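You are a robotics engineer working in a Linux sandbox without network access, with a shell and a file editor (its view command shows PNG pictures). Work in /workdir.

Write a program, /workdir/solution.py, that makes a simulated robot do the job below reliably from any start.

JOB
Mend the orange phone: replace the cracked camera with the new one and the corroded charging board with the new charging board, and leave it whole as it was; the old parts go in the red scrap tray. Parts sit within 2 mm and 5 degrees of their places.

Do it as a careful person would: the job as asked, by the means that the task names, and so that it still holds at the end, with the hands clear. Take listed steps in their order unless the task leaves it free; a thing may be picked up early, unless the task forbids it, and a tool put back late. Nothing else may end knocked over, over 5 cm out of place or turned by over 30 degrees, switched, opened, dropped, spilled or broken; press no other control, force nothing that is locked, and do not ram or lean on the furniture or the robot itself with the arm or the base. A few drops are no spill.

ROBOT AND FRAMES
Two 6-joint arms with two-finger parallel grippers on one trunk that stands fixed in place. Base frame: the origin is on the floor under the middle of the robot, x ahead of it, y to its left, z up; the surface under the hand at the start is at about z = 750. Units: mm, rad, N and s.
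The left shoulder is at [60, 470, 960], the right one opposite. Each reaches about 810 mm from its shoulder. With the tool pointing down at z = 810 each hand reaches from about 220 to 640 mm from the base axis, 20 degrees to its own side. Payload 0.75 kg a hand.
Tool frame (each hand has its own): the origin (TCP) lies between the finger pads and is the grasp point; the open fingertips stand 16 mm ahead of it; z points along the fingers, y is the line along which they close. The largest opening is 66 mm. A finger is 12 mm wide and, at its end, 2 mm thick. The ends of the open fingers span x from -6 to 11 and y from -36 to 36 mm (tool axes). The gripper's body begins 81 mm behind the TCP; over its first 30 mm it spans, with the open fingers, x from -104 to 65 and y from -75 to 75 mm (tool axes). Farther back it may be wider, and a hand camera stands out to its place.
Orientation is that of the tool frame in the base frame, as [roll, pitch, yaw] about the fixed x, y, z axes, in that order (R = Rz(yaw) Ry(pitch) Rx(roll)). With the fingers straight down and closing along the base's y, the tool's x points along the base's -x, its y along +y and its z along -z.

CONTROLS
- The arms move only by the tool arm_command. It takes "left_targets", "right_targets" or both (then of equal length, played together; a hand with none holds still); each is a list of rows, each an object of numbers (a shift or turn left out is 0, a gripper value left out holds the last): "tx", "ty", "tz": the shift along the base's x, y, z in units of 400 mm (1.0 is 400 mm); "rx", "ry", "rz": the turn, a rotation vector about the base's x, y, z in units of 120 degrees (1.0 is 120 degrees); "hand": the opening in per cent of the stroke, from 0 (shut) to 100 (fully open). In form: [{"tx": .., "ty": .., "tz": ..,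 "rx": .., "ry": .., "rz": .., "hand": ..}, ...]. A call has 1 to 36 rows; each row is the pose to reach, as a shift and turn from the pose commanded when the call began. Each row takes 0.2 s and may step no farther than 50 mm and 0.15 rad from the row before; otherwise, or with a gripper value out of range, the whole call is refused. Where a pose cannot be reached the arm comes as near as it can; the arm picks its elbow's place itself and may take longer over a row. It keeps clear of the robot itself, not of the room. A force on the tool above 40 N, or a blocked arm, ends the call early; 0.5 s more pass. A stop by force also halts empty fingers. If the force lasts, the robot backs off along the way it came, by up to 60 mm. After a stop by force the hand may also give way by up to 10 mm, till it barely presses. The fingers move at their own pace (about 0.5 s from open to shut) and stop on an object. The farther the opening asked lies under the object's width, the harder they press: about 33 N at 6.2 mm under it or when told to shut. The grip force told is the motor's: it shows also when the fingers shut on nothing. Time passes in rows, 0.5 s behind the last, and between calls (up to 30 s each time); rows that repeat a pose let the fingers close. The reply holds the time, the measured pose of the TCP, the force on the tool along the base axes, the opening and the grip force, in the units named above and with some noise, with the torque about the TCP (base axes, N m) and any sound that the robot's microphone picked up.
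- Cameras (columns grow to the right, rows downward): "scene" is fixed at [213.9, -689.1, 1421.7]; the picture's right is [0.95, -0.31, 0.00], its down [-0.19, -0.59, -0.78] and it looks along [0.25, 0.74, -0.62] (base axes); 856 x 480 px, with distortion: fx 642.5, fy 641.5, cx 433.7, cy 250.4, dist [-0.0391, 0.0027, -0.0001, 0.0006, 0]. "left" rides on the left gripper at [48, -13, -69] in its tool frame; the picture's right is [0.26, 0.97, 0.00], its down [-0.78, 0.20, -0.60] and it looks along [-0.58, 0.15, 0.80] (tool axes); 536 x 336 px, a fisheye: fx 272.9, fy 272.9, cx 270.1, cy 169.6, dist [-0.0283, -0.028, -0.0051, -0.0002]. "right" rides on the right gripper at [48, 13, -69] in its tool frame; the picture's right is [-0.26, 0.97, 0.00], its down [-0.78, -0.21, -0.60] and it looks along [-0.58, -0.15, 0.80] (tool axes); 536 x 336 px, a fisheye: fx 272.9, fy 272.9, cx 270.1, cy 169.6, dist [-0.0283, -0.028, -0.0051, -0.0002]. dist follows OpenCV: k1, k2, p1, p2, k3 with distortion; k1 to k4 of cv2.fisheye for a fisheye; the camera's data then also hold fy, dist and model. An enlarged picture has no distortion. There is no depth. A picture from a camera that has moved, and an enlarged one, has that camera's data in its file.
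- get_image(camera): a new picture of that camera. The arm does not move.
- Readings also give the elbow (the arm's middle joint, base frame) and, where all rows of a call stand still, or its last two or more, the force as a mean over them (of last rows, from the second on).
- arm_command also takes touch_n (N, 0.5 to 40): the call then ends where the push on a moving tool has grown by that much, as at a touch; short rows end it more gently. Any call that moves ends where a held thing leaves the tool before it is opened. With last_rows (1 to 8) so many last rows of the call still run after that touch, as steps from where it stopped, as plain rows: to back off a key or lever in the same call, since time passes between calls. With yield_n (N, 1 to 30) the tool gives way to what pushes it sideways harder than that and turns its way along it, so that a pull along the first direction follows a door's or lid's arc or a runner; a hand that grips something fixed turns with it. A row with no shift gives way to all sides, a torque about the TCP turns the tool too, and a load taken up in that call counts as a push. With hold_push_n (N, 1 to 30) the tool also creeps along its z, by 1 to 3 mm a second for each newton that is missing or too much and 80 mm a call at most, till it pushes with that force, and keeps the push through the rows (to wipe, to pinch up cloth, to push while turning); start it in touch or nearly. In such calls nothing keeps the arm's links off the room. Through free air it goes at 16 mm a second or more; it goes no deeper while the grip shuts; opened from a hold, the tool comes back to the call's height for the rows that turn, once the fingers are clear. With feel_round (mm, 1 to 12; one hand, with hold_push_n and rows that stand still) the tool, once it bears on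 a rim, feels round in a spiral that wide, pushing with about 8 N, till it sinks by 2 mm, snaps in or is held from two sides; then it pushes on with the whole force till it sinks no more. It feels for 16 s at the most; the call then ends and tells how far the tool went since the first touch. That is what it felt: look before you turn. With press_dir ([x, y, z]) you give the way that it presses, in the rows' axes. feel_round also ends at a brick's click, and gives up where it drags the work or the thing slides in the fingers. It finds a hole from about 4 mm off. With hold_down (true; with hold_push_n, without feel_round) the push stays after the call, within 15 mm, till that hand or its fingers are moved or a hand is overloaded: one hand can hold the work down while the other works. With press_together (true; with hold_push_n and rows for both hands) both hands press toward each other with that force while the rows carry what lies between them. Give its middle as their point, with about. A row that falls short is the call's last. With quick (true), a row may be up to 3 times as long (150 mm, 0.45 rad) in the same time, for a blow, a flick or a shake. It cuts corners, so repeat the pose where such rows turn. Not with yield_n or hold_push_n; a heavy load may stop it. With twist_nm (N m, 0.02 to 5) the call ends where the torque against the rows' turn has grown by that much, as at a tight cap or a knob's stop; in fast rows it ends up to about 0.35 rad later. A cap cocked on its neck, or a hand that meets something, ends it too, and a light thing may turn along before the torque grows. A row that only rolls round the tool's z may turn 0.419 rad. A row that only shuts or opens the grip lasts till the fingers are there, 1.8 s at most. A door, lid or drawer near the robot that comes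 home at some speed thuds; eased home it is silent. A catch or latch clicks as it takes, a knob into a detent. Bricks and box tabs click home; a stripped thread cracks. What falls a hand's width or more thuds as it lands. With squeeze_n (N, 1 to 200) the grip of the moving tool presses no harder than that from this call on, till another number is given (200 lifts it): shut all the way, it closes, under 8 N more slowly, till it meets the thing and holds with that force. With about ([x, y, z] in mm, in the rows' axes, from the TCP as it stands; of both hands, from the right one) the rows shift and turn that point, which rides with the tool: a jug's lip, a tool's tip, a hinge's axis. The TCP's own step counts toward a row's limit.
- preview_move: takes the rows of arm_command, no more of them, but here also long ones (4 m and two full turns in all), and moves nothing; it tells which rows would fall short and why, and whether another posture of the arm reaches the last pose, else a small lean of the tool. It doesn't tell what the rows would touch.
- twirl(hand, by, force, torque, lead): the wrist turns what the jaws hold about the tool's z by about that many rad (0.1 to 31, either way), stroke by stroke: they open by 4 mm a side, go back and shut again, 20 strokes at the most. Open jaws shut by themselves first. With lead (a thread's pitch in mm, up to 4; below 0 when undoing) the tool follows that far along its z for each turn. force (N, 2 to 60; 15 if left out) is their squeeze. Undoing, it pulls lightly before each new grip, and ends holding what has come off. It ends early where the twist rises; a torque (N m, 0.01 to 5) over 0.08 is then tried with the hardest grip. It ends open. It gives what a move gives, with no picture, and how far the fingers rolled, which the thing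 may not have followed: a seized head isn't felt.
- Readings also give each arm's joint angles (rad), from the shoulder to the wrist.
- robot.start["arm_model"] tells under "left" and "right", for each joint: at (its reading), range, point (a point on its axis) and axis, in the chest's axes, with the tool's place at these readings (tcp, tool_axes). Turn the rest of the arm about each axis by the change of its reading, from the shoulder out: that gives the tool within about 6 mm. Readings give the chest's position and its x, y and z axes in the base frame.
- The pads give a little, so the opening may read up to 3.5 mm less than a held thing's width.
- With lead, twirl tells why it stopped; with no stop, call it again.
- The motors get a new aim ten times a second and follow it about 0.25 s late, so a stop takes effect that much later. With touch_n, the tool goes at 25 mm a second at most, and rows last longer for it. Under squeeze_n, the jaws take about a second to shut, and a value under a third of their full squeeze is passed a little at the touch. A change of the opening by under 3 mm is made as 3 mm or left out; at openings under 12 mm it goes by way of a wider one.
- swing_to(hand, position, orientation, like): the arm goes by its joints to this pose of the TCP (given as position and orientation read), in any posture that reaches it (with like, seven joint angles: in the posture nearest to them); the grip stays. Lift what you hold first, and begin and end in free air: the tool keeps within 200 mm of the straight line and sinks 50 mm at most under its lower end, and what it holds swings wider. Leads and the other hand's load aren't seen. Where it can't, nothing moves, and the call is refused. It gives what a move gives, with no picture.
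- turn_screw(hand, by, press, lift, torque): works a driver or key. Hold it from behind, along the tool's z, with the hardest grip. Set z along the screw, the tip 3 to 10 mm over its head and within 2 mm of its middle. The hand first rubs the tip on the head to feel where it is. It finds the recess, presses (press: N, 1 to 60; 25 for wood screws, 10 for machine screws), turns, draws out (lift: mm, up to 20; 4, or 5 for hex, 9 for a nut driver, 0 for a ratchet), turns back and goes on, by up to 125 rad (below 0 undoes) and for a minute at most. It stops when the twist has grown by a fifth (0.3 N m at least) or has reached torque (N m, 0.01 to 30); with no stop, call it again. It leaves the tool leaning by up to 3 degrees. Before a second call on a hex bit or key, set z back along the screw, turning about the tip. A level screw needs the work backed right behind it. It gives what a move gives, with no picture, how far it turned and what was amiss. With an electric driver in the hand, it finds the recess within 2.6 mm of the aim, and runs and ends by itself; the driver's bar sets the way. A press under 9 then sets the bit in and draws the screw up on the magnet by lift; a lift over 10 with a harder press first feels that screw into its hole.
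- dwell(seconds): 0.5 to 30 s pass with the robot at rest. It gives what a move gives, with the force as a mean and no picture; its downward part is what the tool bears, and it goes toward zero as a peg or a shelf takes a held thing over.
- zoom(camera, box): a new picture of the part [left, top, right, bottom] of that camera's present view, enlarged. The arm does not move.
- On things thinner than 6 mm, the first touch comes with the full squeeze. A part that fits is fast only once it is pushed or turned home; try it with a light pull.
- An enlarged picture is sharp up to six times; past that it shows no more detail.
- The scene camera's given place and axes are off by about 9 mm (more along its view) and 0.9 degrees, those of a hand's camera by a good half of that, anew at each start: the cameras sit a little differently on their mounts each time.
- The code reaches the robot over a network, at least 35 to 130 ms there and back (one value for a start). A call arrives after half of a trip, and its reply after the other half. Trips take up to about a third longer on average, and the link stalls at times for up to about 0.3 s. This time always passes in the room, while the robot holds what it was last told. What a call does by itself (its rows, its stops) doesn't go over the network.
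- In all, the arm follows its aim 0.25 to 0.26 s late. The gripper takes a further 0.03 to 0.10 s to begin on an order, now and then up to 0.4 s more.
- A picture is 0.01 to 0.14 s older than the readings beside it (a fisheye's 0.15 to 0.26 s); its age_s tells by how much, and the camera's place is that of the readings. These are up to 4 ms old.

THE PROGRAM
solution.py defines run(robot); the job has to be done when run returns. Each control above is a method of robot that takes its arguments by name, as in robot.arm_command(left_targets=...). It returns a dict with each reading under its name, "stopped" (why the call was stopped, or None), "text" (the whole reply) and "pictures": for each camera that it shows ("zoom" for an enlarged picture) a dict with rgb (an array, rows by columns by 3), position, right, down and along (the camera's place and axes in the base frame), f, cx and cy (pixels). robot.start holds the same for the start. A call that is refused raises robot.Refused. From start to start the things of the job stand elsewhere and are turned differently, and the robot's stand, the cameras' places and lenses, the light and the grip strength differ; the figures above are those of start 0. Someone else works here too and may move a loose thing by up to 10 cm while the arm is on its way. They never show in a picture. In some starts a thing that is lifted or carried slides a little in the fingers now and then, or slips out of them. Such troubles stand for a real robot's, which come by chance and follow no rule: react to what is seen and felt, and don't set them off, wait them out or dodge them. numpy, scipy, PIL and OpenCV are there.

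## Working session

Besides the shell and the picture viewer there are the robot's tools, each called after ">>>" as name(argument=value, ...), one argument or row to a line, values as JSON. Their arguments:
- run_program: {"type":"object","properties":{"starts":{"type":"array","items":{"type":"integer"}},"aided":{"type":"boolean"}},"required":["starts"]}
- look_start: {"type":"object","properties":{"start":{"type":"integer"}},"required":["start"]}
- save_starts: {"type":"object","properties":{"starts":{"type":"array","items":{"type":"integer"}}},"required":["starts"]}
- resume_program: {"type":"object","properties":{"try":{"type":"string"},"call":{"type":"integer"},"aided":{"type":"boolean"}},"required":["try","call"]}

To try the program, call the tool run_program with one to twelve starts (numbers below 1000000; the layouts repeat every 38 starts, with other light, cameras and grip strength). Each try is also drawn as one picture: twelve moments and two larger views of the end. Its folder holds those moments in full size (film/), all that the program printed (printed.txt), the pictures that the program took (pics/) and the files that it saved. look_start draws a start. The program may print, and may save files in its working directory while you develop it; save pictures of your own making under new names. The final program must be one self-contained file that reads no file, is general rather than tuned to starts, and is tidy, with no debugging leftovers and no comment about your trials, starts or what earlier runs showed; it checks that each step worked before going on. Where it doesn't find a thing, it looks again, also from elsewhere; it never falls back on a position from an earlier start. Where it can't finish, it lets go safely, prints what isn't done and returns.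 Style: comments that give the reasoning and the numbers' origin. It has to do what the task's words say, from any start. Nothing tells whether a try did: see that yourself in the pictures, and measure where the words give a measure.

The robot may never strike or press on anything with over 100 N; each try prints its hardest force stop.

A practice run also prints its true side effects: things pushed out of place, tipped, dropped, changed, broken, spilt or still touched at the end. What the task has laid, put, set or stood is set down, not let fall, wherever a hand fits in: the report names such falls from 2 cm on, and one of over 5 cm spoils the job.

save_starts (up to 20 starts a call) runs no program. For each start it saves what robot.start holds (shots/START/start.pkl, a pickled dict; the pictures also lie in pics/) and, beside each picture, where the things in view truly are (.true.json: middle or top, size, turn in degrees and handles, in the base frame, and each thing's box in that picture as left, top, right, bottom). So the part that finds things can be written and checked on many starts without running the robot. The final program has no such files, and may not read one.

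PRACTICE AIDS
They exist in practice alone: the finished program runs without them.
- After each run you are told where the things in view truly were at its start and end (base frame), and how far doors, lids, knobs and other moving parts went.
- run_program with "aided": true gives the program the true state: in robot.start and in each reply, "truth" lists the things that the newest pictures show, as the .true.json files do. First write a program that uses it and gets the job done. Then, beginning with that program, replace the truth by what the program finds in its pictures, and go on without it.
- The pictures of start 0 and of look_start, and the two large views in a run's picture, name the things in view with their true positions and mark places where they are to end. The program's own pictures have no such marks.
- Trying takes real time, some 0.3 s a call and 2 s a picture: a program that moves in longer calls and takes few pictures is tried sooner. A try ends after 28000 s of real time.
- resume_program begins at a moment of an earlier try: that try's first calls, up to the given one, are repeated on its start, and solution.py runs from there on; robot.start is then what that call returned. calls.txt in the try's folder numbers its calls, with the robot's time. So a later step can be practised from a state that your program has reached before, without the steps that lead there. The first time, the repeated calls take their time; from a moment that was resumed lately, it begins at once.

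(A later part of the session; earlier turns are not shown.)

>>> run_program(
  starts=[114,115,117,118,119,120,124,125,126,127,129,132],
  aided=true,
)

```text
start 114: the program ran to its end; ended at 1140 s after 691 calls; force stops 0; side effects: none; picture: runs/032_start114/film.png
truly, at the start (base frame, mm): phone chassis middle [450.0, -94.0, 782.0], turned -90.0 degrees; new camera middle [401.0, 51.0, 764.0], turned -90.0 degrees; new charging board middle [339.0, 51.0, 763.0], turned -90.0 degrees; phone back middle [450.0, -94.0, 786.0], turned -90.0 degrees; red scrap tray top [520.0, 51.0, 754.0], turned -90.0 degrees; battery cell middle [325.0, -355.0, 763.0], turned -90.0 degrees; cleaning caddy middle [450.0, 247.0, 761.0], turned -90.0 degrees; scrap tray middle [520.0, 51.0, 760.0], turned -90.0 degrees; battery cell middle [325.0, -389.0, 763.0], turned -90.0 degrees; battery cell middle [325.0, -423.0, 763.0], turned -90.0 degrees; contact plate middle [440.0, -400.0, 762.0], turned -90.0 degrees; battery cell middle [325.0, -457.0, 763.0], turned -90.0 degrees
truly, at the end (base frame, mm): phone chassis middle [450.0, -94.0, 782.0], turned -90.0 degrees; new camera middle [501.0, -77.0, 786.0], turned -90.0 degrees; new charging board middle [428.0, -94.0, 785.0], turned -90.0 degrees; mainboard cover middle [496.0, -94.0, 786.0], turned -90.0 degrees; phone back middle [450.0, -94.0, 786.0], turned -90.0 degrees; cracked camera middle [490.0, 30.0, 757.0], turned -45.0 degrees; corroded charging board middle [514.0, 46.0, 756.0], turned -135.0 degrees; red scrap tray top [520.0, 51.0, 754.0], turned -90.0 degrees; battery cell middle [325.0, -355.0, 763.0], turned -90.0 degrees; battery cell middle [325.0, -389.0,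 763.0], turned -90.0 degrees; battery cell middle [325.0, -423.0, 763.0], turned -90.0 degrees; battery cell middle [325.0, -457.0, 763.0], turned -90.0 degrees; contact plate middle [440.0, -400.0, 762.0], turned -90.0 degrees; cleaning caddy middle [450.0, 247.0, 761.0], turned -90.0 degrees; battery cell middle [325.0, -491.0, 763.0], turned -90.0 degrees; battery cell middle [325.0, -525.0, 763.0], turned -90.0 degrees
Stopped: the scrap tray is nowhere to be seen. Not done: the last check.

start 115: the program ran to its end; ended at 381 s after 226 calls; force stops 0; side effects: none; picture: runs/032_start115/film.png
truly, at the start (base frame, mm): phone chassis middle [500.0, -144.0, 782.0], turned -90.0 degrees; new camera middle [451.0, 1.0, 764.0], turned -90.0 degrees; new charging board middle [389.0, 1.0, 763.0], turned -90.0 degrees; phone back middle [500.0, -144.0, 786.0], turned -90.0 degrees; cracked camera middle [551.0, -127.0, 786.0], turned -90.0 degrees; red scrap tray top [565.0, -16.0, 754.0], turned 78.0 degrees; battery cell middle [375.0, -405.0, 763.0], turned -90.0 degrees; battery cell middle [375.0, -439.0, 763.0], turned -90.0 degrees; contact plate middle [490.0, -450.0, 762.0], turned -90.0 degrees; battery cell middle [375.0, -473.0, 763.0], turned -90.0 degrees; battery cell middle [375.0, -507.0, 763.0], turned -90.0 degrees; cell spacer middle [595.0, -450.0, 760.0], turned -90.0 degrees; battery cell middle [375.0, -541.0, 763.0], turned -90.0 degrees; battery cell middle [375.0, -575.0, 763.0], turned -90.0 degrees; cleaning caddy middle [500.0, 197.0, 761.0], turned -90.0 degrees; scrap tray middle [565.0, -16.0, 760.0], turned 78.0 degrees
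truly, at the end (base frame, mm): phone chassis middle [500.0, -144.0, 782.0], turned -90.0 degrees; new camera middle [551.0, -127.0, 786.0], turned -90.0 degrees; new charging board middle [389.0, 1.0, 763.0], turned -90.0 degrees; mainboard cover middle [350.0, -159.0, 753.0], turned -60.0 degrees; speaker housing middle [409.0, -294.0, 753.0], turned -60.0 degrees; slim battery middle [366.0, -234.0, 752.0], turned -60.0 degrees; phone back middle [499.0, -249.0, 753.0], turned -90.0 degrees; cracked camera middle [533.0, -28.0, 757.0], turned -45.0 degrees; corroded charging board middle [478.0, -144.0, 785.0], turned -90.0 degrees; red scrap tray top [565.0, -16.0, 754.0], turned 78.0 degrees; battery cell middle [375.0, -405.0, 763.0], turned -90.0 degrees; battery cell middle [375.0, -439.0, 763.0], turned -90.0 degrees; battery cell middle [375.0, -473.0, 763.0], turned -90.0 degrees; battery cell middle [375.0, -507.0, 763.0], turned -90.0 degrees; contact plate middle [490.0, -450.0, 762.0], turned -90.0 degrees; cleaning caddy middle [500.0, 197.0, 761.0], turned -90.0 degrees
Stopped: there is no way to take the corroded charging board and put it down on the way. Not done: corroded charging board in the scrap tray; new charging board in the phone; mainboard cover in the phone; speaker housing in the phone; battery in the phone; phone back in the phone.

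start 117: the program ran to its end; ended at 358 s after 169 calls; force stops 0; side effects: none; picture: runs/032_start117/film.png
truly, at the start (base frame, mm): phone chassis middle [500.0, -94.0, 782.0], turned -90.0 degrees; new camera middle [451.0, 51.0, 764.0], turned -90.0 degrees; new charging board middle [389.0, 51.0, 763.0], turned -90.0 degrees; phone back middle [500.0, -94.0, 786.0], turned -90.0 degrees; red scrap tray top [590.0, 43.0, 754.0], turned -172.0 degrees; battery cell middle [375.0, -355.0, 763.0], turned -90.0 degrees; battery cell middle [375.0, -389.0, 763.0], turned -90.0 degrees; battery cell middle [375.0, -423.0, 763.0], turned -90.0 degrees; contact plate middle [490.0, -400.0, 762.0], turned -90.0 degrees; battery cell middle [375.0, -457.0, 763.0], turned -90.0 degrees; cleaning caddy middle [500.0, 247.0, 761.0], turned -90.0 degrees; scrap tray middle [590.0, 43.0, 760.0], turned -172.0 degrees; battery cell middle [375.0, -491.0, 763.0], turned -90.0 degrees; cell spacer middle [595.0, -400.0, 760.0], turned -90.0 degrees; battery cell middle [375.0, -525.0, 763.0], turned -90.0 degrees
truly, at the end (base frame, mm): phone chassis middle [500.0, -94.0, 782.0], turned -90.0 degrees; new camera middle [451.0, 51.0, 764.0], turned -90.0 degrees; new charging board middle [389.0, 51.0, 763.0], turned -90.0 degrees; mainboard cover middle [546.0, -94.0, 786.0], turned -90.0 degrees; speaker housing middle [449.0, -94.0, 786.0], turned -90.0 degrees; slim battery middle [495.0, -94.0, 786.0], turned -90.0 degrees; phone back middle [503.0, -21.0, 779.0], turned 89.0 degrees; cracked camera middle [551.0, -77.0, 786.0], turned -90.0 degrees; red scrap tray top [590.0, 44.0, 754.0], turned -173.0 degrees; battery cell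 middle [375.0, -355.0, 763.0], turned -90.0 degrees; battery cell middle [375.0, -389.0, 763.0], turned -90.0 degrees; battery cell middle [375.0, -423.0, 763.0], turned -90.0 degrees; battery cell middle [375.0, -457.0, 763.0], turned -90.0 degrees; battery cell middle [375.0, -491.0, 763.0], turned -90.0 degrees; contact plate middle [490.0, -400.0, 762.0], turned -90.0 degrees; cleaning caddy middle [500.0, 247.0, 761.0], turned -90.0 degrees
Trying again: stopped in row 12 (right hand): the held thing left the tool; the commanded pose is now the measured one
Trying again: the phone back is not where it was
Trying again: the phone back is not where it was
Stopped: there is no way to take the phone back and put it aside. Not done: phone back aside; battery aside; speaker housing aside; mainboard cover aside; cracked camera in the scrap tray; new camera in the phone; corroded charging board in the scrap tray; new charging board in the phone; mainboard cover in the phone; speaker housing in the phone; battery in the phone; phone back in the phone.

start 118: the program ran to its end; ended at 739 s after 488 calls; force stops 0; side effects: none; picture: runs/032_start118/film.png
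truly, at the start (base frame, mm): phone chassis middle [450.0, -194.0, 782.0], turned -90.0 degrees; new camera middle [401.0, -49.0, 764.0], turned -90.0 degrees; new charging board middle [339.0, -49.0, 763.0], turned -90.0 degrees; phone back middle [450.0, -194.0, 786.0], turned -90.0 degrees; red scrap tray top [520.0, -49.0, 754.0], turned -90.0 degrees; contact plate middle [440.0, -500.0, 762.0], turned -90.0 degrees; battery cell middle [325.0, -455.0, 763.0], turned -90.0 degrees; battery cell middle [325.0, -489.0, 763.0], turned -90.0 degrees; cell spacer middle [545.0, -500.0, 760.0], turned -90.0 degrees; battery cell middle [325.0, -523.0, 763.0], turned -90.0 degrees; cleaning caddy middle [450.0, 147.0, 761.0], turned -90.0 degrees; battery cell middle [325.0, -557.0, 763.0], turned -90.0 degrees; battery cell middle [325.0, -591.0, 763.0], turned -90.0 degrees; scrap tray middle [520.0, -49.0, 760.0], turned -90.0 degrees; battery cell middle [325.0, -625.0, 763.0], turned -90.0 degrees; leaflet middle [712.0, -216.0, 883.0], turned -88.0 degrees
truly, at the end (base frame, mm): phone chassis middle [450.0, -194.0, 782.0], turned -90.0 degrees; new camera middle [501.0, -177.0, 786.0], turned -90.0 degrees; new charging board middle [428.0, -194.0, 785.0], turned -90.0 degrees; phone back middle [450.0, -194.0, 786.0], turned -90.0 degrees; cracked camera middle [486.0, -69.0, 757.0], turned -60.0 degrees; corroded charging board middle [530.0, -40.0, 756.0], turned -60.0 degrees; red scrap tray top [520.0, -49.0, 754.0], turned -90.0 degrees; battery cell middle [325.0, -455.0, 763.0], turned -90.0 degrees; polishing cloth middle [437.0, 439.0, 769.0], its own corners [[398.0, 439.0, 751.0], [456.0, 363.0, 751.0], [380.0, 464.0, 776.0], [455.0,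 559.0, 751.0]], 23% lying open; battery cell middle [325.0, -489.0, 763.0], turned -90.0 degrees; battery cell middle [325.0, -523.0, 763.0], turned -90.0 degrees; cleaning caddy middle [450.0, 147.0, 761.0], turned -90.0 degrees; contact plate middle [440.0, -500.0, 762.0], turned -90.0 degrees; battery cell middle [325.0, -557.0, 763.0], turned -90.0 degrees; battery cell middle [325.0, -591.0, 763.0], turned -90.0 degrees; cell spacer middle [545.0, -500.0, 760.0], turned -90.0 degrees
The phone is mended.

start 119: the program ran to its end; ended at 1064 s after 657 calls; force stops 0; side effects: none; picture: runs/032_start119/film.png
truly, at the start (base frame, mm): phone chassis middle [450.0, -194.0, 782.0], turned -90.0 degrees; new camera middle [401.0, -49.0, 764.0], turned -90.0 degrees; new charging board middle [339.0, -47.0, 763.0], turned -88.0 degrees; phone back middle [450.0, -194.0, 786.0], turned -90.0 degrees; cracked camera middle [501.0, -177.0, 786.0], turned -90.0 degrees; red scrap tray top [549.0, -87.0, 754.0], turned -125.0 degrees; battery cell middle [325.0, -455.0, 763.0], turned -90.0 degrees; contact plate middle [440.0, -500.0, 762.0], turned -90.0 degrees; battery cell middle [325.0, -489.0, 763.0], turned -90.0 degrees; battery cell middle [325.0, -523.0, 763.0], turned -90.0 degrees; cell spacer middle [545.0, -500.0, 760.0], turned -90.0 degrees; battery cell middle [325.0, -557.0, 763.0], turned -90.0 degrees; cleaning caddy middle [450.0, 147.0, 761.0], turned -90.0 degrees; battery cell middle [325.0, -591.0, 763.0], turned -90.0 degrees; battery cell middle [325.0, -625.0, 763.0], turned -90.0 degrees; scrap tray middle [549.0, -87.0, 760.0], turned -125.0 degrees
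truly, at the end (base frame, mm): phone chassis middle [450.0, -194.0, 782.0], turned -90.0 degrees; new camera middle [501.0, -177.0, 786.0], turned -90.0 degrees; new charging board middle [428.0, -194.0, 785.0], turned -90.0 degrees; mainboard cover middle [496.0, -194.0, 786.0], turned -90.0 degrees; phone back middle [450.0, -194.0, 786.0], turned -90.0 degrees; cracked camera middle [523.0, -102.0, 757.0], turned -60.0 degrees; corroded charging board middle [573.0, -101.0, 756.0], turned -45.0 degrees; red scrap tray top [549.0, -87.0, 754.0], turned -125.0 degrees; battery cell middle [325.0, -455.0, 763.0], turned -90.0 degrees; polishing cloth middle [437.0, 439.0, 769.0], its own corners [[398.0, 439.0, 751.0], [456.0, 363.0, 751.0], [380.0, 464.0, 776.0], [455.0, 559.0, 751.0]], 23% lying open; battery cell middle [325.0, -489.0, 763.0], turned -90.0 degrees; battery cell middle [325.0, -523.0, 763.0], turned -90.0 degrees; cleaning caddy middle [450.0, 147.0, 761.0], turned -90.0 degrees; contact plate middle [440.0, -500.0, 762.0], turned -90.0 degrees; battery cell middle [325.0, -557.0, 763.0], turned -90.0 degrees; battery cell middle [325.0, -591.0, 763.0], turned -90.0 degrees
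Stopped: the scrap tray is nowhere to be seen. Not done: the last check.

start 120: the program ran to its end; ended at 1116 s after 657 calls; force stops 0; side effects: none; picture: runs/032_start120/film.png
truly, at the start (base frame, mm): phone chassis middle [450.0, -194.0, 782.0], turned -90.0 degrees; new camera middle [401.0, -49.0, 764.0], turned -90.0 degrees; new charging board middle [339.0, -49.0, 763.0], turned -90.0 degrees; phone back middle [450.0, -194.0, 786.0], turned -90.0 degrees; red scrap tray top [549.0, -90.0, 754.0], turned -129.0 degrees; battery cell middle [325.0, -455.0, 763.0], turned -90.0 degrees; battery cell middle [325.0, -489.0, 763.0], turned -90.0 degrees; contact plate middle [440.0, -500.0, 762.0], turned -90.0 degrees; battery cell middle [325.0, -523.0, 763.0], turned -90.0 degrees; battery cell middle [325.0, -557.0, 763.0], turned -90.0 degrees; battery cell middle [325.0, -591.0, 763.0], turned -90.0 degrees; cell spacer middle [545.0, -500.0, 760.0], turned -90.0 degrees; cleaning caddy middle [450.0, 147.0, 761.0], turned -90.0 degrees; battery cell middle [325.0, -625.0, 763.0], turned -90.0 degrees; scrap tray middle [549.0, -90.0, 760.0], turned -129.0 degrees; power bank foot middle [465.0, -665.0, 762.0], turned -90.0 degrees
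truly, at the end (base frame, mm): phone chassis middle [450.0, -194.0, 782.0], turned -90.0 degrees; new camera middle [501.0, -177.0, 786.0], turned -90.0 degrees; new charging board middle [428.0, -194.0, 785.0], turned -90.0 degrees; mainboard cover middle [496.0, -194.0, 786.0], turned -90.0 degrees; phone back middle [450.0, -194.0, 786.0], turned -90.0 degrees; cracked camera middle [528.0, -106.0, 757.0], turned -75.0 degrees; corroded charging board middle [554.0, -75.0, 756.0], turned -105.0 degrees; red scrap tray top [549.0, -90.0, 754.0], turned -129.0 degrees; battery cell middle [325.0, -455.0, 763.0], turned -90.0 degrees; battery cell middle [325.0, -489.0, 763.0], turned -90.0 degrees; polishing cloth middle [437.0, 439.0, 769.0], its own corners [[398.0, 439.0, 751.0], [456.0, 363.0, 751.0], [380.0, 464.0, 776.0], [455.0, 559.0, 751.0]], 23% lying open; battery cell middle [325.0, -523.0, 763.0], turned -90.0 degrees; cleaning caddy middle [450.0, 147.0, 761.0], turned -90.0 degrees; contact plate middle [440.0, -500.0, 762.0], turned -90.0 degrees; battery cell middle [325.0, -557.0, 763.0], turned -90.0 degrees; battery cell middle [325.0, -591.0, 763.0], turned -90.0 degrees
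Trying again: stopped in row 7 (right hand): the held thing left the tool; the commanded pose is now the measured one
Trying again: stopped in row 3 (right hand): the held thing left the tool; the commanded pose is now the measured one
Trying again: stopped in row 10 (right hand): the held thing left the tool; the commanded pose is now the measured one
Stopped: the scrap tray is nowhere to be seen. Not done: the last check.

start 124: the program ran to its end; ended at 1085 s after 669 calls; force stops 0; side effects: none; picture: runs/032_start124/film.png
truly, at the start (base frame, mm): phone chassis middle [450.0, -94.0, 782.0], turned -90.0 degrees; new camera middle [401.0, 51.0, 764.0], turned -90.0 degrees; new charging board middle [339.0, 51.0, 763.0], turned -90.0 degrees; phone back middle [450.0, -94.0, 786.0], turned -90.0 degrees; red scrap tray top [520.0, 51.0, 754.0], turned -90.0 degrees; battery cell middle [325.0, -355.0, 763.0], turned -90.0 degrees; battery cell middle [325.0, -389.0, 763.0], turned -90.0 degrees; cleaning caddy middle [450.0, 247.0, 761.0], turned -90.0 degrees; contact plate middle [440.0, -400.0, 762.0], turned -90.0 degrees; scrap tray middle [520.0, 51.0, 760.0], turned -90.0 degrees; battery cell middle [325.0, -423.0, 763.0], turned -90.0 degrees; battery cell middle [325.0, -457.0, 763.0], turned -90.0 degrees; cell spacer middle [545.0, -400.0, 760.0], turned -90.0 degrees; battery cell middle [325.0, -491.0, 763.0], turned -90.0 degrees; battery cell middle [325.0, -525.0, 763.0], turned -90.0 degrees; power bank foot middle [465.0, -565.0, 762.0], turned -90.0 degrees
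truly, at the end (base frame, mm): phone chassis middle [450.0, -94.0, 782.0], turned -90.0 degrees; new camera middle [501.0, -77.0, 786.0], turned -91.0 degrees; new charging board middle [428.0, -94.0, 785.0], turned -90.0 degrees; mainboard cover middle [496.0, -94.0, 786.0], turned -90.0 degrees; phone back middle [450.0, -94.0, 786.0], turned -90.0 degrees; cracked camera middle [487.0, 33.0, 757.0], turned -46.0 degrees; corroded charging board middle [524.0, 47.0, 756.0], turned -135.0 degrees; red scrap tray top [520.0, 51.0, 754.0], turned -90.0 degrees; battery cell middle [325.0, -355.0, 763.0], turned -90.0 degrees; battery cell middle [325.0, -389.0, 763.0], turned -90.0 degrees; battery cell middle [325.0, -423.0, 763.0], turned -90.0 degrees; battery cell middle [325.0, -457.0, 763.0], turned -90.0 degrees; contact plate middle [440.0, -400.0, 762.0], turned -90.0 degrees; cleaning caddy middle [450.0, 247.0, 761.0], turned -90.0 degrees; battery cell middle [325.0, -491.0, 763.0], turned -90.0 degrees; battery cell middle [325.0, -525.0, 763.0], turned -90.0 degrees
Stopped: the scrap tray is nowhere to be seen. Not done: the last check.

start 125: the program ran to its end; ended at 843 s after 534 calls; force stops 0; side effects: none; picture: runs/032_start125/film.png
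truly, at the start (base frame, mm): phone chassis middle [450.0, -144.0, 782.0], turned -90.0 degrees; new camera middle [401.0, 1.0, 764.0], turned -90.0 degrees; new charging board middle [338.0, 0.0, 763.0], turned -87.0 degrees; phone back middle [450.0, -144.0, 786.0], turned -90.0 degrees; red scrap tray top [520.0, 1.0, 754.0], turned -90.0 degrees; cleaning caddy middle [450.0, 197.0, 761.0], turned -90.0 degrees; scrap tray middle [520.0, 1.0, 760.0], turned -90.0 degrees; battery cell middle [325.0, -405.0, 763.0], turned -90.0 degrees; battery cell middle [325.0, -439.0, 763.0], turned -90.0 degrees; battery cell middle [325.0, -473.0, 763.0], turned -90.0 degrees; contact plate middle [440.0, -450.0, 762.0], turned -90.0 degrees; battery cell middle [325.0, -507.0, 763.0], turned -90.0 degrees; battery cell middle [325.0, -541.0, 763.0], turned -90.0 degrees; cell spacer middle [545.0, -450.0, 760.0], turned -90.0 degrees; battery cell middle [325.0, -575.0, 763.0], turned -90.0 degrees
truly, at the end (base frame, mm): phone chassis middle [450.0, -144.0, 782.0], turned -90.0 degrees; new camera middle [501.0, -127.0, 786.0], turned -91.0 degrees; new charging board middle [428.0, -144.0, 785.0], turned -90.0 degrees; phone back middle [450.0, -144.0, 786.0], turned -90.0 degrees; cracked camera middle [487.0, -18.0, 757.0], turned -60.0 degrees; corroded charging board middle [532.0, 10.0, 756.0], turned -60.0 degrees; red scrap tray top [520.0, 1.0, 754.0], turned -90.0 degrees; battery cell middle [325.0, -405.0, 763.0], turned -90.0 degrees; battery cell middle [325.0, -439.0, 763.0], turned -90.0 degrees; battery cell middle [325.0, -473.0, 763.0], turned -90.0 degrees; cleaning caddy middle [450.0, 197.0, 761.0], turned -90.0 degrees; contact plate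 middle [440.0, -450.0, 762.0], turned -90.0 degrees; battery cell middle [325.0, -507.0, 763.0], turned -90.0 degrees; polishing cloth middle [437.0, 489.0, 769.0], its own corners [[398.0, 489.0, 751.0], [456.0, 413.0, 751.0], [380.0, 514.0, 776.0], [455.0, 609.0, 751.0]], 23% lying open; battery cell middle [325.0, -541.0, 763.0], turned -90.0 degrees; battery cell middle [325.0, -575.0, 763.0], turned -90.0 degrees
The phone is mended.

start 126: the program ran to its end; ended at 971 s after 591 calls; force stops 0; side effects: none; picture: runs/032_start126/film.png
truly, at the start (base frame, mm): phone chassis middle [500.0, -144.0, 782.0], turned -90.0 degrees; new camera middle [451.0, 1.0, 764.0], turned -90.0 degrees; new charging board middle [389.0, 1.0, 763.0], turned -90.0 degrees; phone back middle [500.0, -144.0, 786.0], turned -90.0 degrees; red scrap tray top [570.0, 1.0, 754.0], turned -90.0 degrees; cleaning caddy middle [500.0, 197.0, 761.0], turned -90.0 degrees; scrap tray middle [570.0, 1.0, 760.0], turned -90.0 degrees; battery cell middle [375.0, -405.0, 763.0], turned -90.0 degrees; battery cell middle [375.0, -439.0, 763.0], turned -90.0 degrees; battery cell middle [375.0, -473.0, 763.0], turned -90.0 degrees; contact plate middle [490.0, -450.0, 762.0], turned -90.0 degrees; battery cell middle [375.0, -507.0, 763.0], turned -90.0 degrees; battery cell middle [375.0, -541.0, 763.0], turned -90.0 degrees; cell spacer middle [595.0, -450.0, 760.0], turned -90.0 degrees; battery cell middle [375.0, -575.0, 763.0], turned -90.0 degrees
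truly, at the end (base frame, mm): phone chassis middle [500.0, -144.0, 782.0], turned -90.0 degrees; new camera middle [551.0, -127.0, 786.0], turned -90.0 degrees; new charging board middle [478.0, -144.0, 785.0], turned -90.0 degrees; mainboard cover middle [546.0, -144.0, 786.0], turned -90.0 degrees; phone back middle [500.0, -144.0, 786.0], turned -90.0 degrees; cracked camera middle [535.0, -24.0, 757.0], turned -30.0 degrees; corroded charging board middle [574.0, 6.0, 756.0], turned -45.0 degrees; red scrap tray top [570.0, 1.0, 754.0], turned -90.0 degrees; battery cell middle [375.0, -405.0, 763.0], turned -90.0 degrees; battery cell middle [375.0, -439.0, 763.0], turned -90.0 degrees; battery cell middle [375.0, -473.0, 763.0], turned -90.0 degrees; battery cell middle [375.0, -507.0, 763.0], turned -90.0 degrees; contact plate middle [490.0, -450.0, 762.0], turned -90.0 degrees; cleaning caddy middle [500.0, 197.0, 761.0], turned -90.0 degrees; battery cell middle [375.0, -541.0, 763.0], turned -90.0 degrees; polishing cloth middle [487.0, 489.0, 769.0], its own corners [[447.0, 489.0, 751.0], [506.0, 413.0, 751.0], [430.0, 514.0, 776.0], [505.0, 609.0, 751.0]], 23% lying open
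Stopped: the scrap tray is nowhere to be seen. Not done: the last check.

start 127: the program ran to its end; ended at 1086 s after 678 calls; force stops 0; side effects: none; picture: runs/032_start127/film.png
truly, at the start (base frame, mm): phone chassis middle [500.0, -144.0, 782.0], turned -90.0 degrees; new camera middle [451.0, 1.0, 764.0], turned -90.0 degrees; new charging board middle [389.0, 1.0, 763.0], turned -90.0 degrees; phone back middle [500.0, -144.0, 786.0], turned -90.0 degrees; red scrap tray top [570.0, 1.0, 754.0], turned -90.0 degrees; cleaning caddy middle [500.0, 197.0, 761.0], turned -90.0 degrees; scrap tray middle [570.0, 1.0, 760.0], turned -90.0 degrees; battery cell middle [375.0, -405.0, 763.0], turned -90.0 degrees; battery cell middle [375.0, -439.0, 763.0], turned -90.0 degrees; battery cell middle [375.0, -473.0, 763.0], turned -90.0 degrees; contact plate middle [490.0, -450.0, 762.0], turned -90.0 degrees; battery cell middle [375.0, -507.0, 763.0], turned -90.0 degrees; battery cell middle [375.0, -541.0, 763.0], turned -90.0 degrees; cell spacer middle [595.0, -450.0, 760.0], turned -90.0 degrees; battery cell middle [375.0, -575.0, 763.0], turned -90.0 degrees
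truly, at the end (base frame, mm): phone chassis middle [500.0, -144.0, 782.0], turned -90.0 degrees; new camera middle [551.0, -127.0, 786.0], turned -90.0 degrees; new charging board middle [478.0, -144.0, 785.0], turned -90.0 degrees; phone back middle [500.0, -144.0, 786.0], turned -90.0 degrees; cracked camera middle [536.0, -16.0, 757.0], turned -60.0 degrees; corroded charging board middle [564.0, -8.0, 756.0], turned -135.0 degrees; red scrap tray top [570.0, 1.0, 754.0], turned -90.0 degrees; battery cell middle [375.0, -405.0, 763.0], turned -90.0 degrees; battery cell middle [375.0, -439.0, 763.0], turned -90.0 degrees; battery cell middle [375.0, -473.0, 763.0], turned -90.0 degrees; battery cell middle [375.0, -507.0, 763.0], turned -90.0 degrees; cleaning caddy middle [500.0, 197.0, 761.0], turned -90.0 degrees; contact plate middle [490.0, -450.0, 762.0], turned -90.0 degrees; battery cell middle [375.0, -541.0, 763.0], turned -90.0 degrees; polishing cloth middle [487.0, 489.0, 769.0], its own corners [[447.0, 489.0, 751.0], [506.0, 413.0, 751.0], [430.0, 514.0, 776.0], [505.0, 609.0, 751.0]], 23% lying open; battery cell middle [375.0, -575.0, 763.0], turned -90.0 degrees
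Trying again: the new camera does not click in
Trying again: the corroded charging board has come to rest on something
The phone is mended.

start 129: the program ran to its end; ended at 1490 s after 874 calls; force stops 0; side effects: none; picture: runs/032_start129/film.png
truly, at the start (base frame, mm): phone chassis middle [450.0, -94.0, 782.0], turned -90.0 degrees; new camera middle [401.0, 51.0, 764.0], turned -90.0 degrees; new charging board middle [339.0, 51.0, 763.0], turned -90.0 degrees; phone back middle [450.0, -94.0, 786.0], turned -90.0 degrees; red scrap tray top [520.0, 51.0, 754.0], turned -90.0 degrees; cleaning caddy middle [450.0, 247.0, 761.0], turned -90.0 degrees; scrap tray middle [520.0, 51.0, 760.0], turned -90.0 degrees; battery cell middle [325.0, -355.0, 763.0], turned -90.0 degrees; battery cell middle [325.0, -389.0, 763.0], turned -90.0 degrees; battery cell middle [325.0, -423.0, 763.0], turned -90.0 degrees; contact plate middle [440.0, -400.0, 762.0], turned -90.0 degrees; battery cell middle [325.0, -457.0, 763.0], turned -90.0 degrees
truly, at the end (base frame, mm): phone chassis middle [450.0, -94.0, 782.0], turned -90.0 degrees; new camera middle [501.0, -77.0, 786.0], turned -90.0 degrees; new charging board middle [428.0, -94.0, 785.0], turned -90.0 degrees; phone back middle [450.0, -94.0, 786.0], turned -90.0 degrees; cracked camera middle [494.0, 36.0, 757.0], turned -44.0 degrees; corroded charging board middle [537.0, 45.0, 756.0], turned -135.0 degrees; red scrap tray top [520.0, 51.0, 754.0], turned -90.0 degrees; battery cell middle [325.0, -355.0, 763.0], turned -90.0 degrees; battery cell middle [325.0, -389.0, 763.0], turned -90.0 degrees; battery cell middle [325.0, -423.0, 763.0], turned -90.0 degrees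; battery cell middle [325.0, -457.0, 763.0], turned -90.0 degrees; contact plate middle [440.0, -400.0, 762.0], turned -90.0 degrees; cleaning caddy middle [450.0, 247.0, 761.0], turned -90.0 degrees; battery cell middle [325.0, -491.0, 763.0], turned -90.0 degrees; battery cell middle [325.0, -525.0, 763.0], turned -90.0 degrees; cell spacer middle [545.0, -400.0, 760.0], turned -90.0 degrees
Trying again: stopped in row 16 (right hand): the held thing left the tool; the commanded pose is now the measured one
Trying again: the cracked camera has come to rest on something
Trying again: the new camera does not click in
Trying again: stopped in row 4 (right hand): the held thing left the tool; the commanded pose is now the measured one
Trying again: stopped in row 7 (right hand): the held thing left the tool; the commanded pose is now the measured one
The phone is mended.

start 132: the program ran to its end; ended at 921 s after 564 calls; force stops 0; side effects: none; picture: runs/032_start132/film.png
truly, at the start (base frame, mm): phone chassis middle [450.0, -94.0, 782.0], turned -90.0 degrees; new camera middle [401.0, 51.0, 764.0], turned -90.0 degrees; new charging board middle [339.0, 51.0, 763.0], turned -90.0 degrees; phone back middle [450.0, -94.0, 786.0], turned -90.0 degrees; cracked camera middle [501.0, -77.0, 786.0], turned -90.0 degrees; red scrap tray top [501.0, 53.0, 754.0], turned -66.0 degrees; scrap tray middle [501.0, 53.0, 760.0], turned -66.0 degrees; cleaning caddy middle [450.0, 247.0, 761.0], turned -90.0 degrees; battery cell middle [325.0, -355.0, 763.0], turned -90.0 degrees; battery cell middle [325.0, -389.0, 763.0], turned -90.0 degrees; contact plate middle [440.0, -400.0, 762.0], turned -90.0 degrees; battery cell middle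 [325.0, -423.0, 763.0], turned -90.0 degrees; battery cell middle [325.0, -457.0, 763.0], turned -90.0 degrees; cell spacer middle [545.0, -400.0, 760.0], turned -90.0 degrees; battery cell middle [325.0, -491.0, 763.0], turned -90.0 degrees; battery cell middle [325.0, -525.0, 763.0], turned -90.0 degrees
truly, at the end (base frame, mm): phone chassis middle [450.0, -94.0, 782.0], turned -90.0 degrees; new camera middle [501.0, -77.0, 786.0], turned -91.0 degrees; new charging board middle [428.0, -94.0, 785.0], turned -90.0 degrees; phone back middle [450.0, -94.0, 786.0], turned -90.0 degrees; cracked camera middle [474.0, 20.0, 757.0], turned -60.0 degrees; corroded charging board middle [515.0, 63.0, 756.0], turned -45.0 degrees; red scrap tray top [501.0, 53.0, 754.0], turned -66.0 degrees; battery cell middle [325.0, -355.0, 763.0], turned -90.0 degrees; battery cell middle [325.0, -389.0, 763.0], turned -90.0 degrees; battery cell middle [325.0, -423.0, 763.0], turned -90.0 degrees; battery cell middle [325.0, -457.0, 763.0], turned -90.0 degrees; contact plate middle [440.0, -400.0, 762.0], turned -90.0 degrees; cleaning caddy middle [450.0, 247.0, 761.0], turned -90.0 degrees; battery cell middle [325.0, -491.0, 763.0], turned -90.0 degrees; battery cell middle [325.0, -525.0, 763.0], turned -90.0 degrees; cell spacer middle [545.0, -400.0, 760.0], turned -90.0 degrees
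Trying again: stopped in row 12 (right hand): the held thing left the tool; the commanded pose is now the measured one
Trying again: the corroded charging board has come to rest on something
Trying again: the mainboard cover is not where it was
The phone is mended.
```

```bash
cd /workdir; sed -n '/STEP 0/,$p' runs/032_start114/out.txt | grep "inspected" | head -4 | cut -c1-170; echo; grep "PLAN\|STOP" runs/032_start115/out.txt | cut -c1-170; echo;  grep "PLAN\|STOP\|MISH\|inspected\|load" runs/032_start117/out.txt | head -24| cut -c1-190; grep -h "PLAN aside" runs/032_*/out.txt | sed 's/.*lean//' | awk '{print}' | sed 's/tilt.*0\.0//' | sort -k2,3 | cut -c1-90
```

```text
[584] inspected scrap tray [ 69.34 144.41   1.  ] yaw -90.1 tilt 1.1 |true [ 70. 145.   0.] 0 0 0.97
[593] inspected scrap tray [ 69.59 144.53   0.46] yaw 89.9 tilt 0.5 |true [ 70. 145.   0.] 0 0 0.91
[599] inspected scrap tray [ 69.56 144.52   0.47] yaw 89.9 tilt 0.5 |true [ 70. 145.   0.] 0 0 0.91
[608] inspected scrap tray [ 69.58 144.52   0.4 ] yaw 89.8 tilt 0.6 |true [ 70. 145.   0.] 0 0 0.95

[51] PLAN aside right grip [0. 0.] 0 lean 0 phone back [   0.3 -105.     0. ] yaw 0.0 tilt 0.0  1.2
[78] PLAN aside right grip [-5.  0.] 0 lean 0 battery [-134.74  -90.38    0.  ] yaw 30.0 tilt 0.0  1.7
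[106] PLAN aside right grip [-50.7   0. ] 0 lean 0 speaker housing [ -89.57 -150.25    0.  ] yaw 30.0 tilt 0.0  1.7
[132] PLAN aside right grip [46.  0.] 0 lean 6 mainboard cover [-149.96  -15.42   -0.  ] yaw 30.0 tilt 0.0  5.1
[160] PLAN in the scrap tray right grip [51. 17.] 0 lean 18 cracked camera [ 29.93 112.97   4.  ] yaw 45.0 tilt 0.0  5.3
[188] PLAN in the phone right grip [51. 17.] 0 lean 18 new camera [51.  17.  32.7] yaw -0.0 tilt 0.0 off [0. 0. 0.]  4.2
[224] STOPPED there is no way to take the corroded charging board and put it down on the way

[19] inspected phone back [502.91 -87.24  32.29] yaw -0.0 tilt 0.2 |true [ 0.  0. 33.] 0 0 0.94
[39] inspected new camera [-49.41 144.06  11.26] yaw 179.7 tilt 1.8 |true [-49. 145.  11.] 0 0 0.95
[45] inspected new charging board [-110.63  144.18   10.97] yaw 0.1 tilt 0.5 |true [-111.  145.   11.] 0 0 0.92
[51] inspected scrap tray [ 89.36 136.86   0.3 ] yaw 7.6 tilt 0.3 |true [ 90. 137.   0.] -82 0 0.99
[51] PLAN aside right grip [0. 0.] 0 lean 6 phone back [   0.26 -105.     -0.  ] yaw -0.0 tilt 0.0  1.6
[66] load phone back [ 0.24 -0.08 32.57] yaw 0.1 tilt 0.2 off [ 0.24 -0.08 -0.53] |true [ 0.  0. 33.] 0 0 0.90 [ 0.26 -0.1   0.11  0.07  0.07  0.1 ]
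[67] MISHAP stopped in row 12 (right hand): the held thing left the tool; the commanded pose is now the measured one
[77] inspected phone back [ 2.84 43.87 21.09] yaw 176.5 tilt 42.0 |true [ 3. 46.  0.] -4 42 0.85
[77] PLAN aside left grip [0. 0.] 180 lean 12 phone back [-135.07   29.67   -0.  ] yaw 90.0 tilt 0.0  25.1
[92] MISHAP the phone back is not where it was
[101] inspected phone back [ 2.86 43.66 20.61] yaw -3.6 tilt 42.3 |true [ 3. 46.  0.] -4 42 0.91
[101] PLAN aside left grip [0. 0.] 0 lean 12 phone back [-135.07   29.67   -0.  ] yaw -90.0 tilt 0.0  79.7
[131] MISHAP the phone back is not where it was
[140] inspected phone back [ 3.06 34.36 21.25] yaw -3.7 tilt 46.5 |true [ 3. 73.  0.] 179 121 0.31
[149] inspected phone back [-92.33 146.43   0.85] yaw -179.8 tilt 7.6 |true [ 3. 73.  0.] 179 121 0.61
[155] inspected phone back [ 74.34 128.36  14.78] yaw -82.8 tilt 5.5 |true [ 3. 73.  0.] 179 121 0.41
[167] inspected phone back [ 4.07 75.14 26.67] yaw 178.5 tilt 58.9 |true [ 3. 73.  0.] 179 121 0.83
[167] STOPPED there is no way to take the phone back and put it aside
 0 battery [-119.9 -120.1   -0. ] yaw -0.0   1.9
 0 battery [-119.92 -120.08   -0.  ] yaw -0.0   1.9
 0 battery [-120.06  -89.92   -0.  ] yaw -0.0  1.6
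 0 battery [-120.08 -119.92   -0.  ] yaw 0.0   1.9
 0 battery [-120.14 -119.86   -0.  ] yaw -0.0   1.9
 0 battery [-120.14 -119.86   -0.  ] yaw -0.0   3.4
 0 battery [-134.74  -90.38    0.  ] yaw 30.0   1.7
 0 battery [-134.95  -30.24   -0.  ] yaw -0.0   3.2
 0 battery [-134.96  -90.06    0.  ] yaw 30.0   1.7
 0 battery [-134.96  -90.06    0.  ] yaw 30.0   3.2
 0 battery [-135.01  -89.99   -0.  ] yaw 30.0   1.7
 0 battery [-135.04  -74.94   -0.  ] yaw 30.0   1.8
 0 battery [-135.14  -89.79   -0.  ] yaw 30.0   1.7
 0 mainboard cover [  29.74 -165.05    0.  ] yaw 90.0   5.0
 0 mainboard cover [  29.81 -165.03    0.  ] yaw 90.0   5.2
 0 mainboard cover [  30.11 -164.98    0.  ] yaw 90.0   5.7
 0 mainboard cover [  30.14 -164.97   -0.  ] yaw 90.0   5.1
 0 mainboard cover [-119.98   45.06   -0.  ] yaw 0.0   4.7
 0 mainboard cover [-120.08   44.79   -0.  ] yaw -0.0   4.8
 0 mainboard cover [-149.99  -15.07    0.  ] yaw 30.0   4.4
 6 mainboard cover [  29.89 -165.02    0.  ] yaw 90.0   5.4
 6 mainboard cover [  29.98 -165.     -0.  ] yaw 90.0   5.6
 6 mainboard cover [  30.11 -164.98    0.  ] yaw 90.0   5.4
 6 mainboard cover [-120.01  -14.92   -0.  ] yaw -0.0   5.1
 6 mainboard cover [-149.96  -15.42   -0.  ] yaw 30.0   5.1
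 0 phone back [   0.05 -105.     -0.  ] yaw 0.0   1.2
 0 phone back [   0.07 -105.     -0.  ] yaw -0.0   1.3
 0 phone back [   0.09 -105.     -0.  ] yaw -0.0   1.3
 0 phone back [   0.18 -105.     -0.  ] yaw -0.0   1.2
 0 phone back [   0.3 -105.     0. ] yaw 0.0   1.2
 0 phone back [  -0.01 -105.     -0.  ] yaw -0.0   1.2
 0 phone back [  -0.05 -105.      0.  ] yaw 0.0   1.2
 0 phone back [  -0.07 -105.      0.  ] yaw 0.0   1.3
 0 phone back [  -0.07 -105.     -0.  ] yaw -0.0   1.2
 0 phone back [  -0.12 -105.     -0.  ] yaw -0.0   1.3
 0 phone back [  -0.17 -105.     -0.  ] yaw -0.0   1.2
 12 phone back [-135.07   29.67   -0.  ] yaw -90.0   79.7
 12 phone back [-135.07   29.67   -0.  ] yaw 90.0   25.1
 6 phone back [   0.26 -105.     -0.  ] yaw -0.0   1.6
 0 speaker housing [ -75.26 -164.88   -0.  ] yaw 60.0   2.2
 0 speaker housing [ -89.57 -150.25    0.  ] yaw 30.0   1.7
 0 speaker housing [ -89.93 -150.04    0.  ] yaw 30.0   1.7
 0 speaker housing [ -90.02 -149.99   -0.  ] yaw 30.0   1.7
 0 speaker housing [-104.82 -105.18   -0.  ] yaw -0.0   1.4
 0 speaker housing [-105.07 -149.95   -0.  ] yaw 0.0   1.7
 0 speaker housing [-119.96  -45.1    -0.  ] yaw 30.0   4.1
 0 speaker housing [-119.97  -45.08   -0.  ] yaw 30.0   4.1
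 0 speaker housing [-120.03  -44.92   -0.  ] yaw 30.0   4.1
 0 speaker housing [-120.05  -44.86   -0.  ] yaw 30.0   4.1
 0 speaker housing [-120.1  -149.92   -0.  ] yaw 90.0   2.9
```

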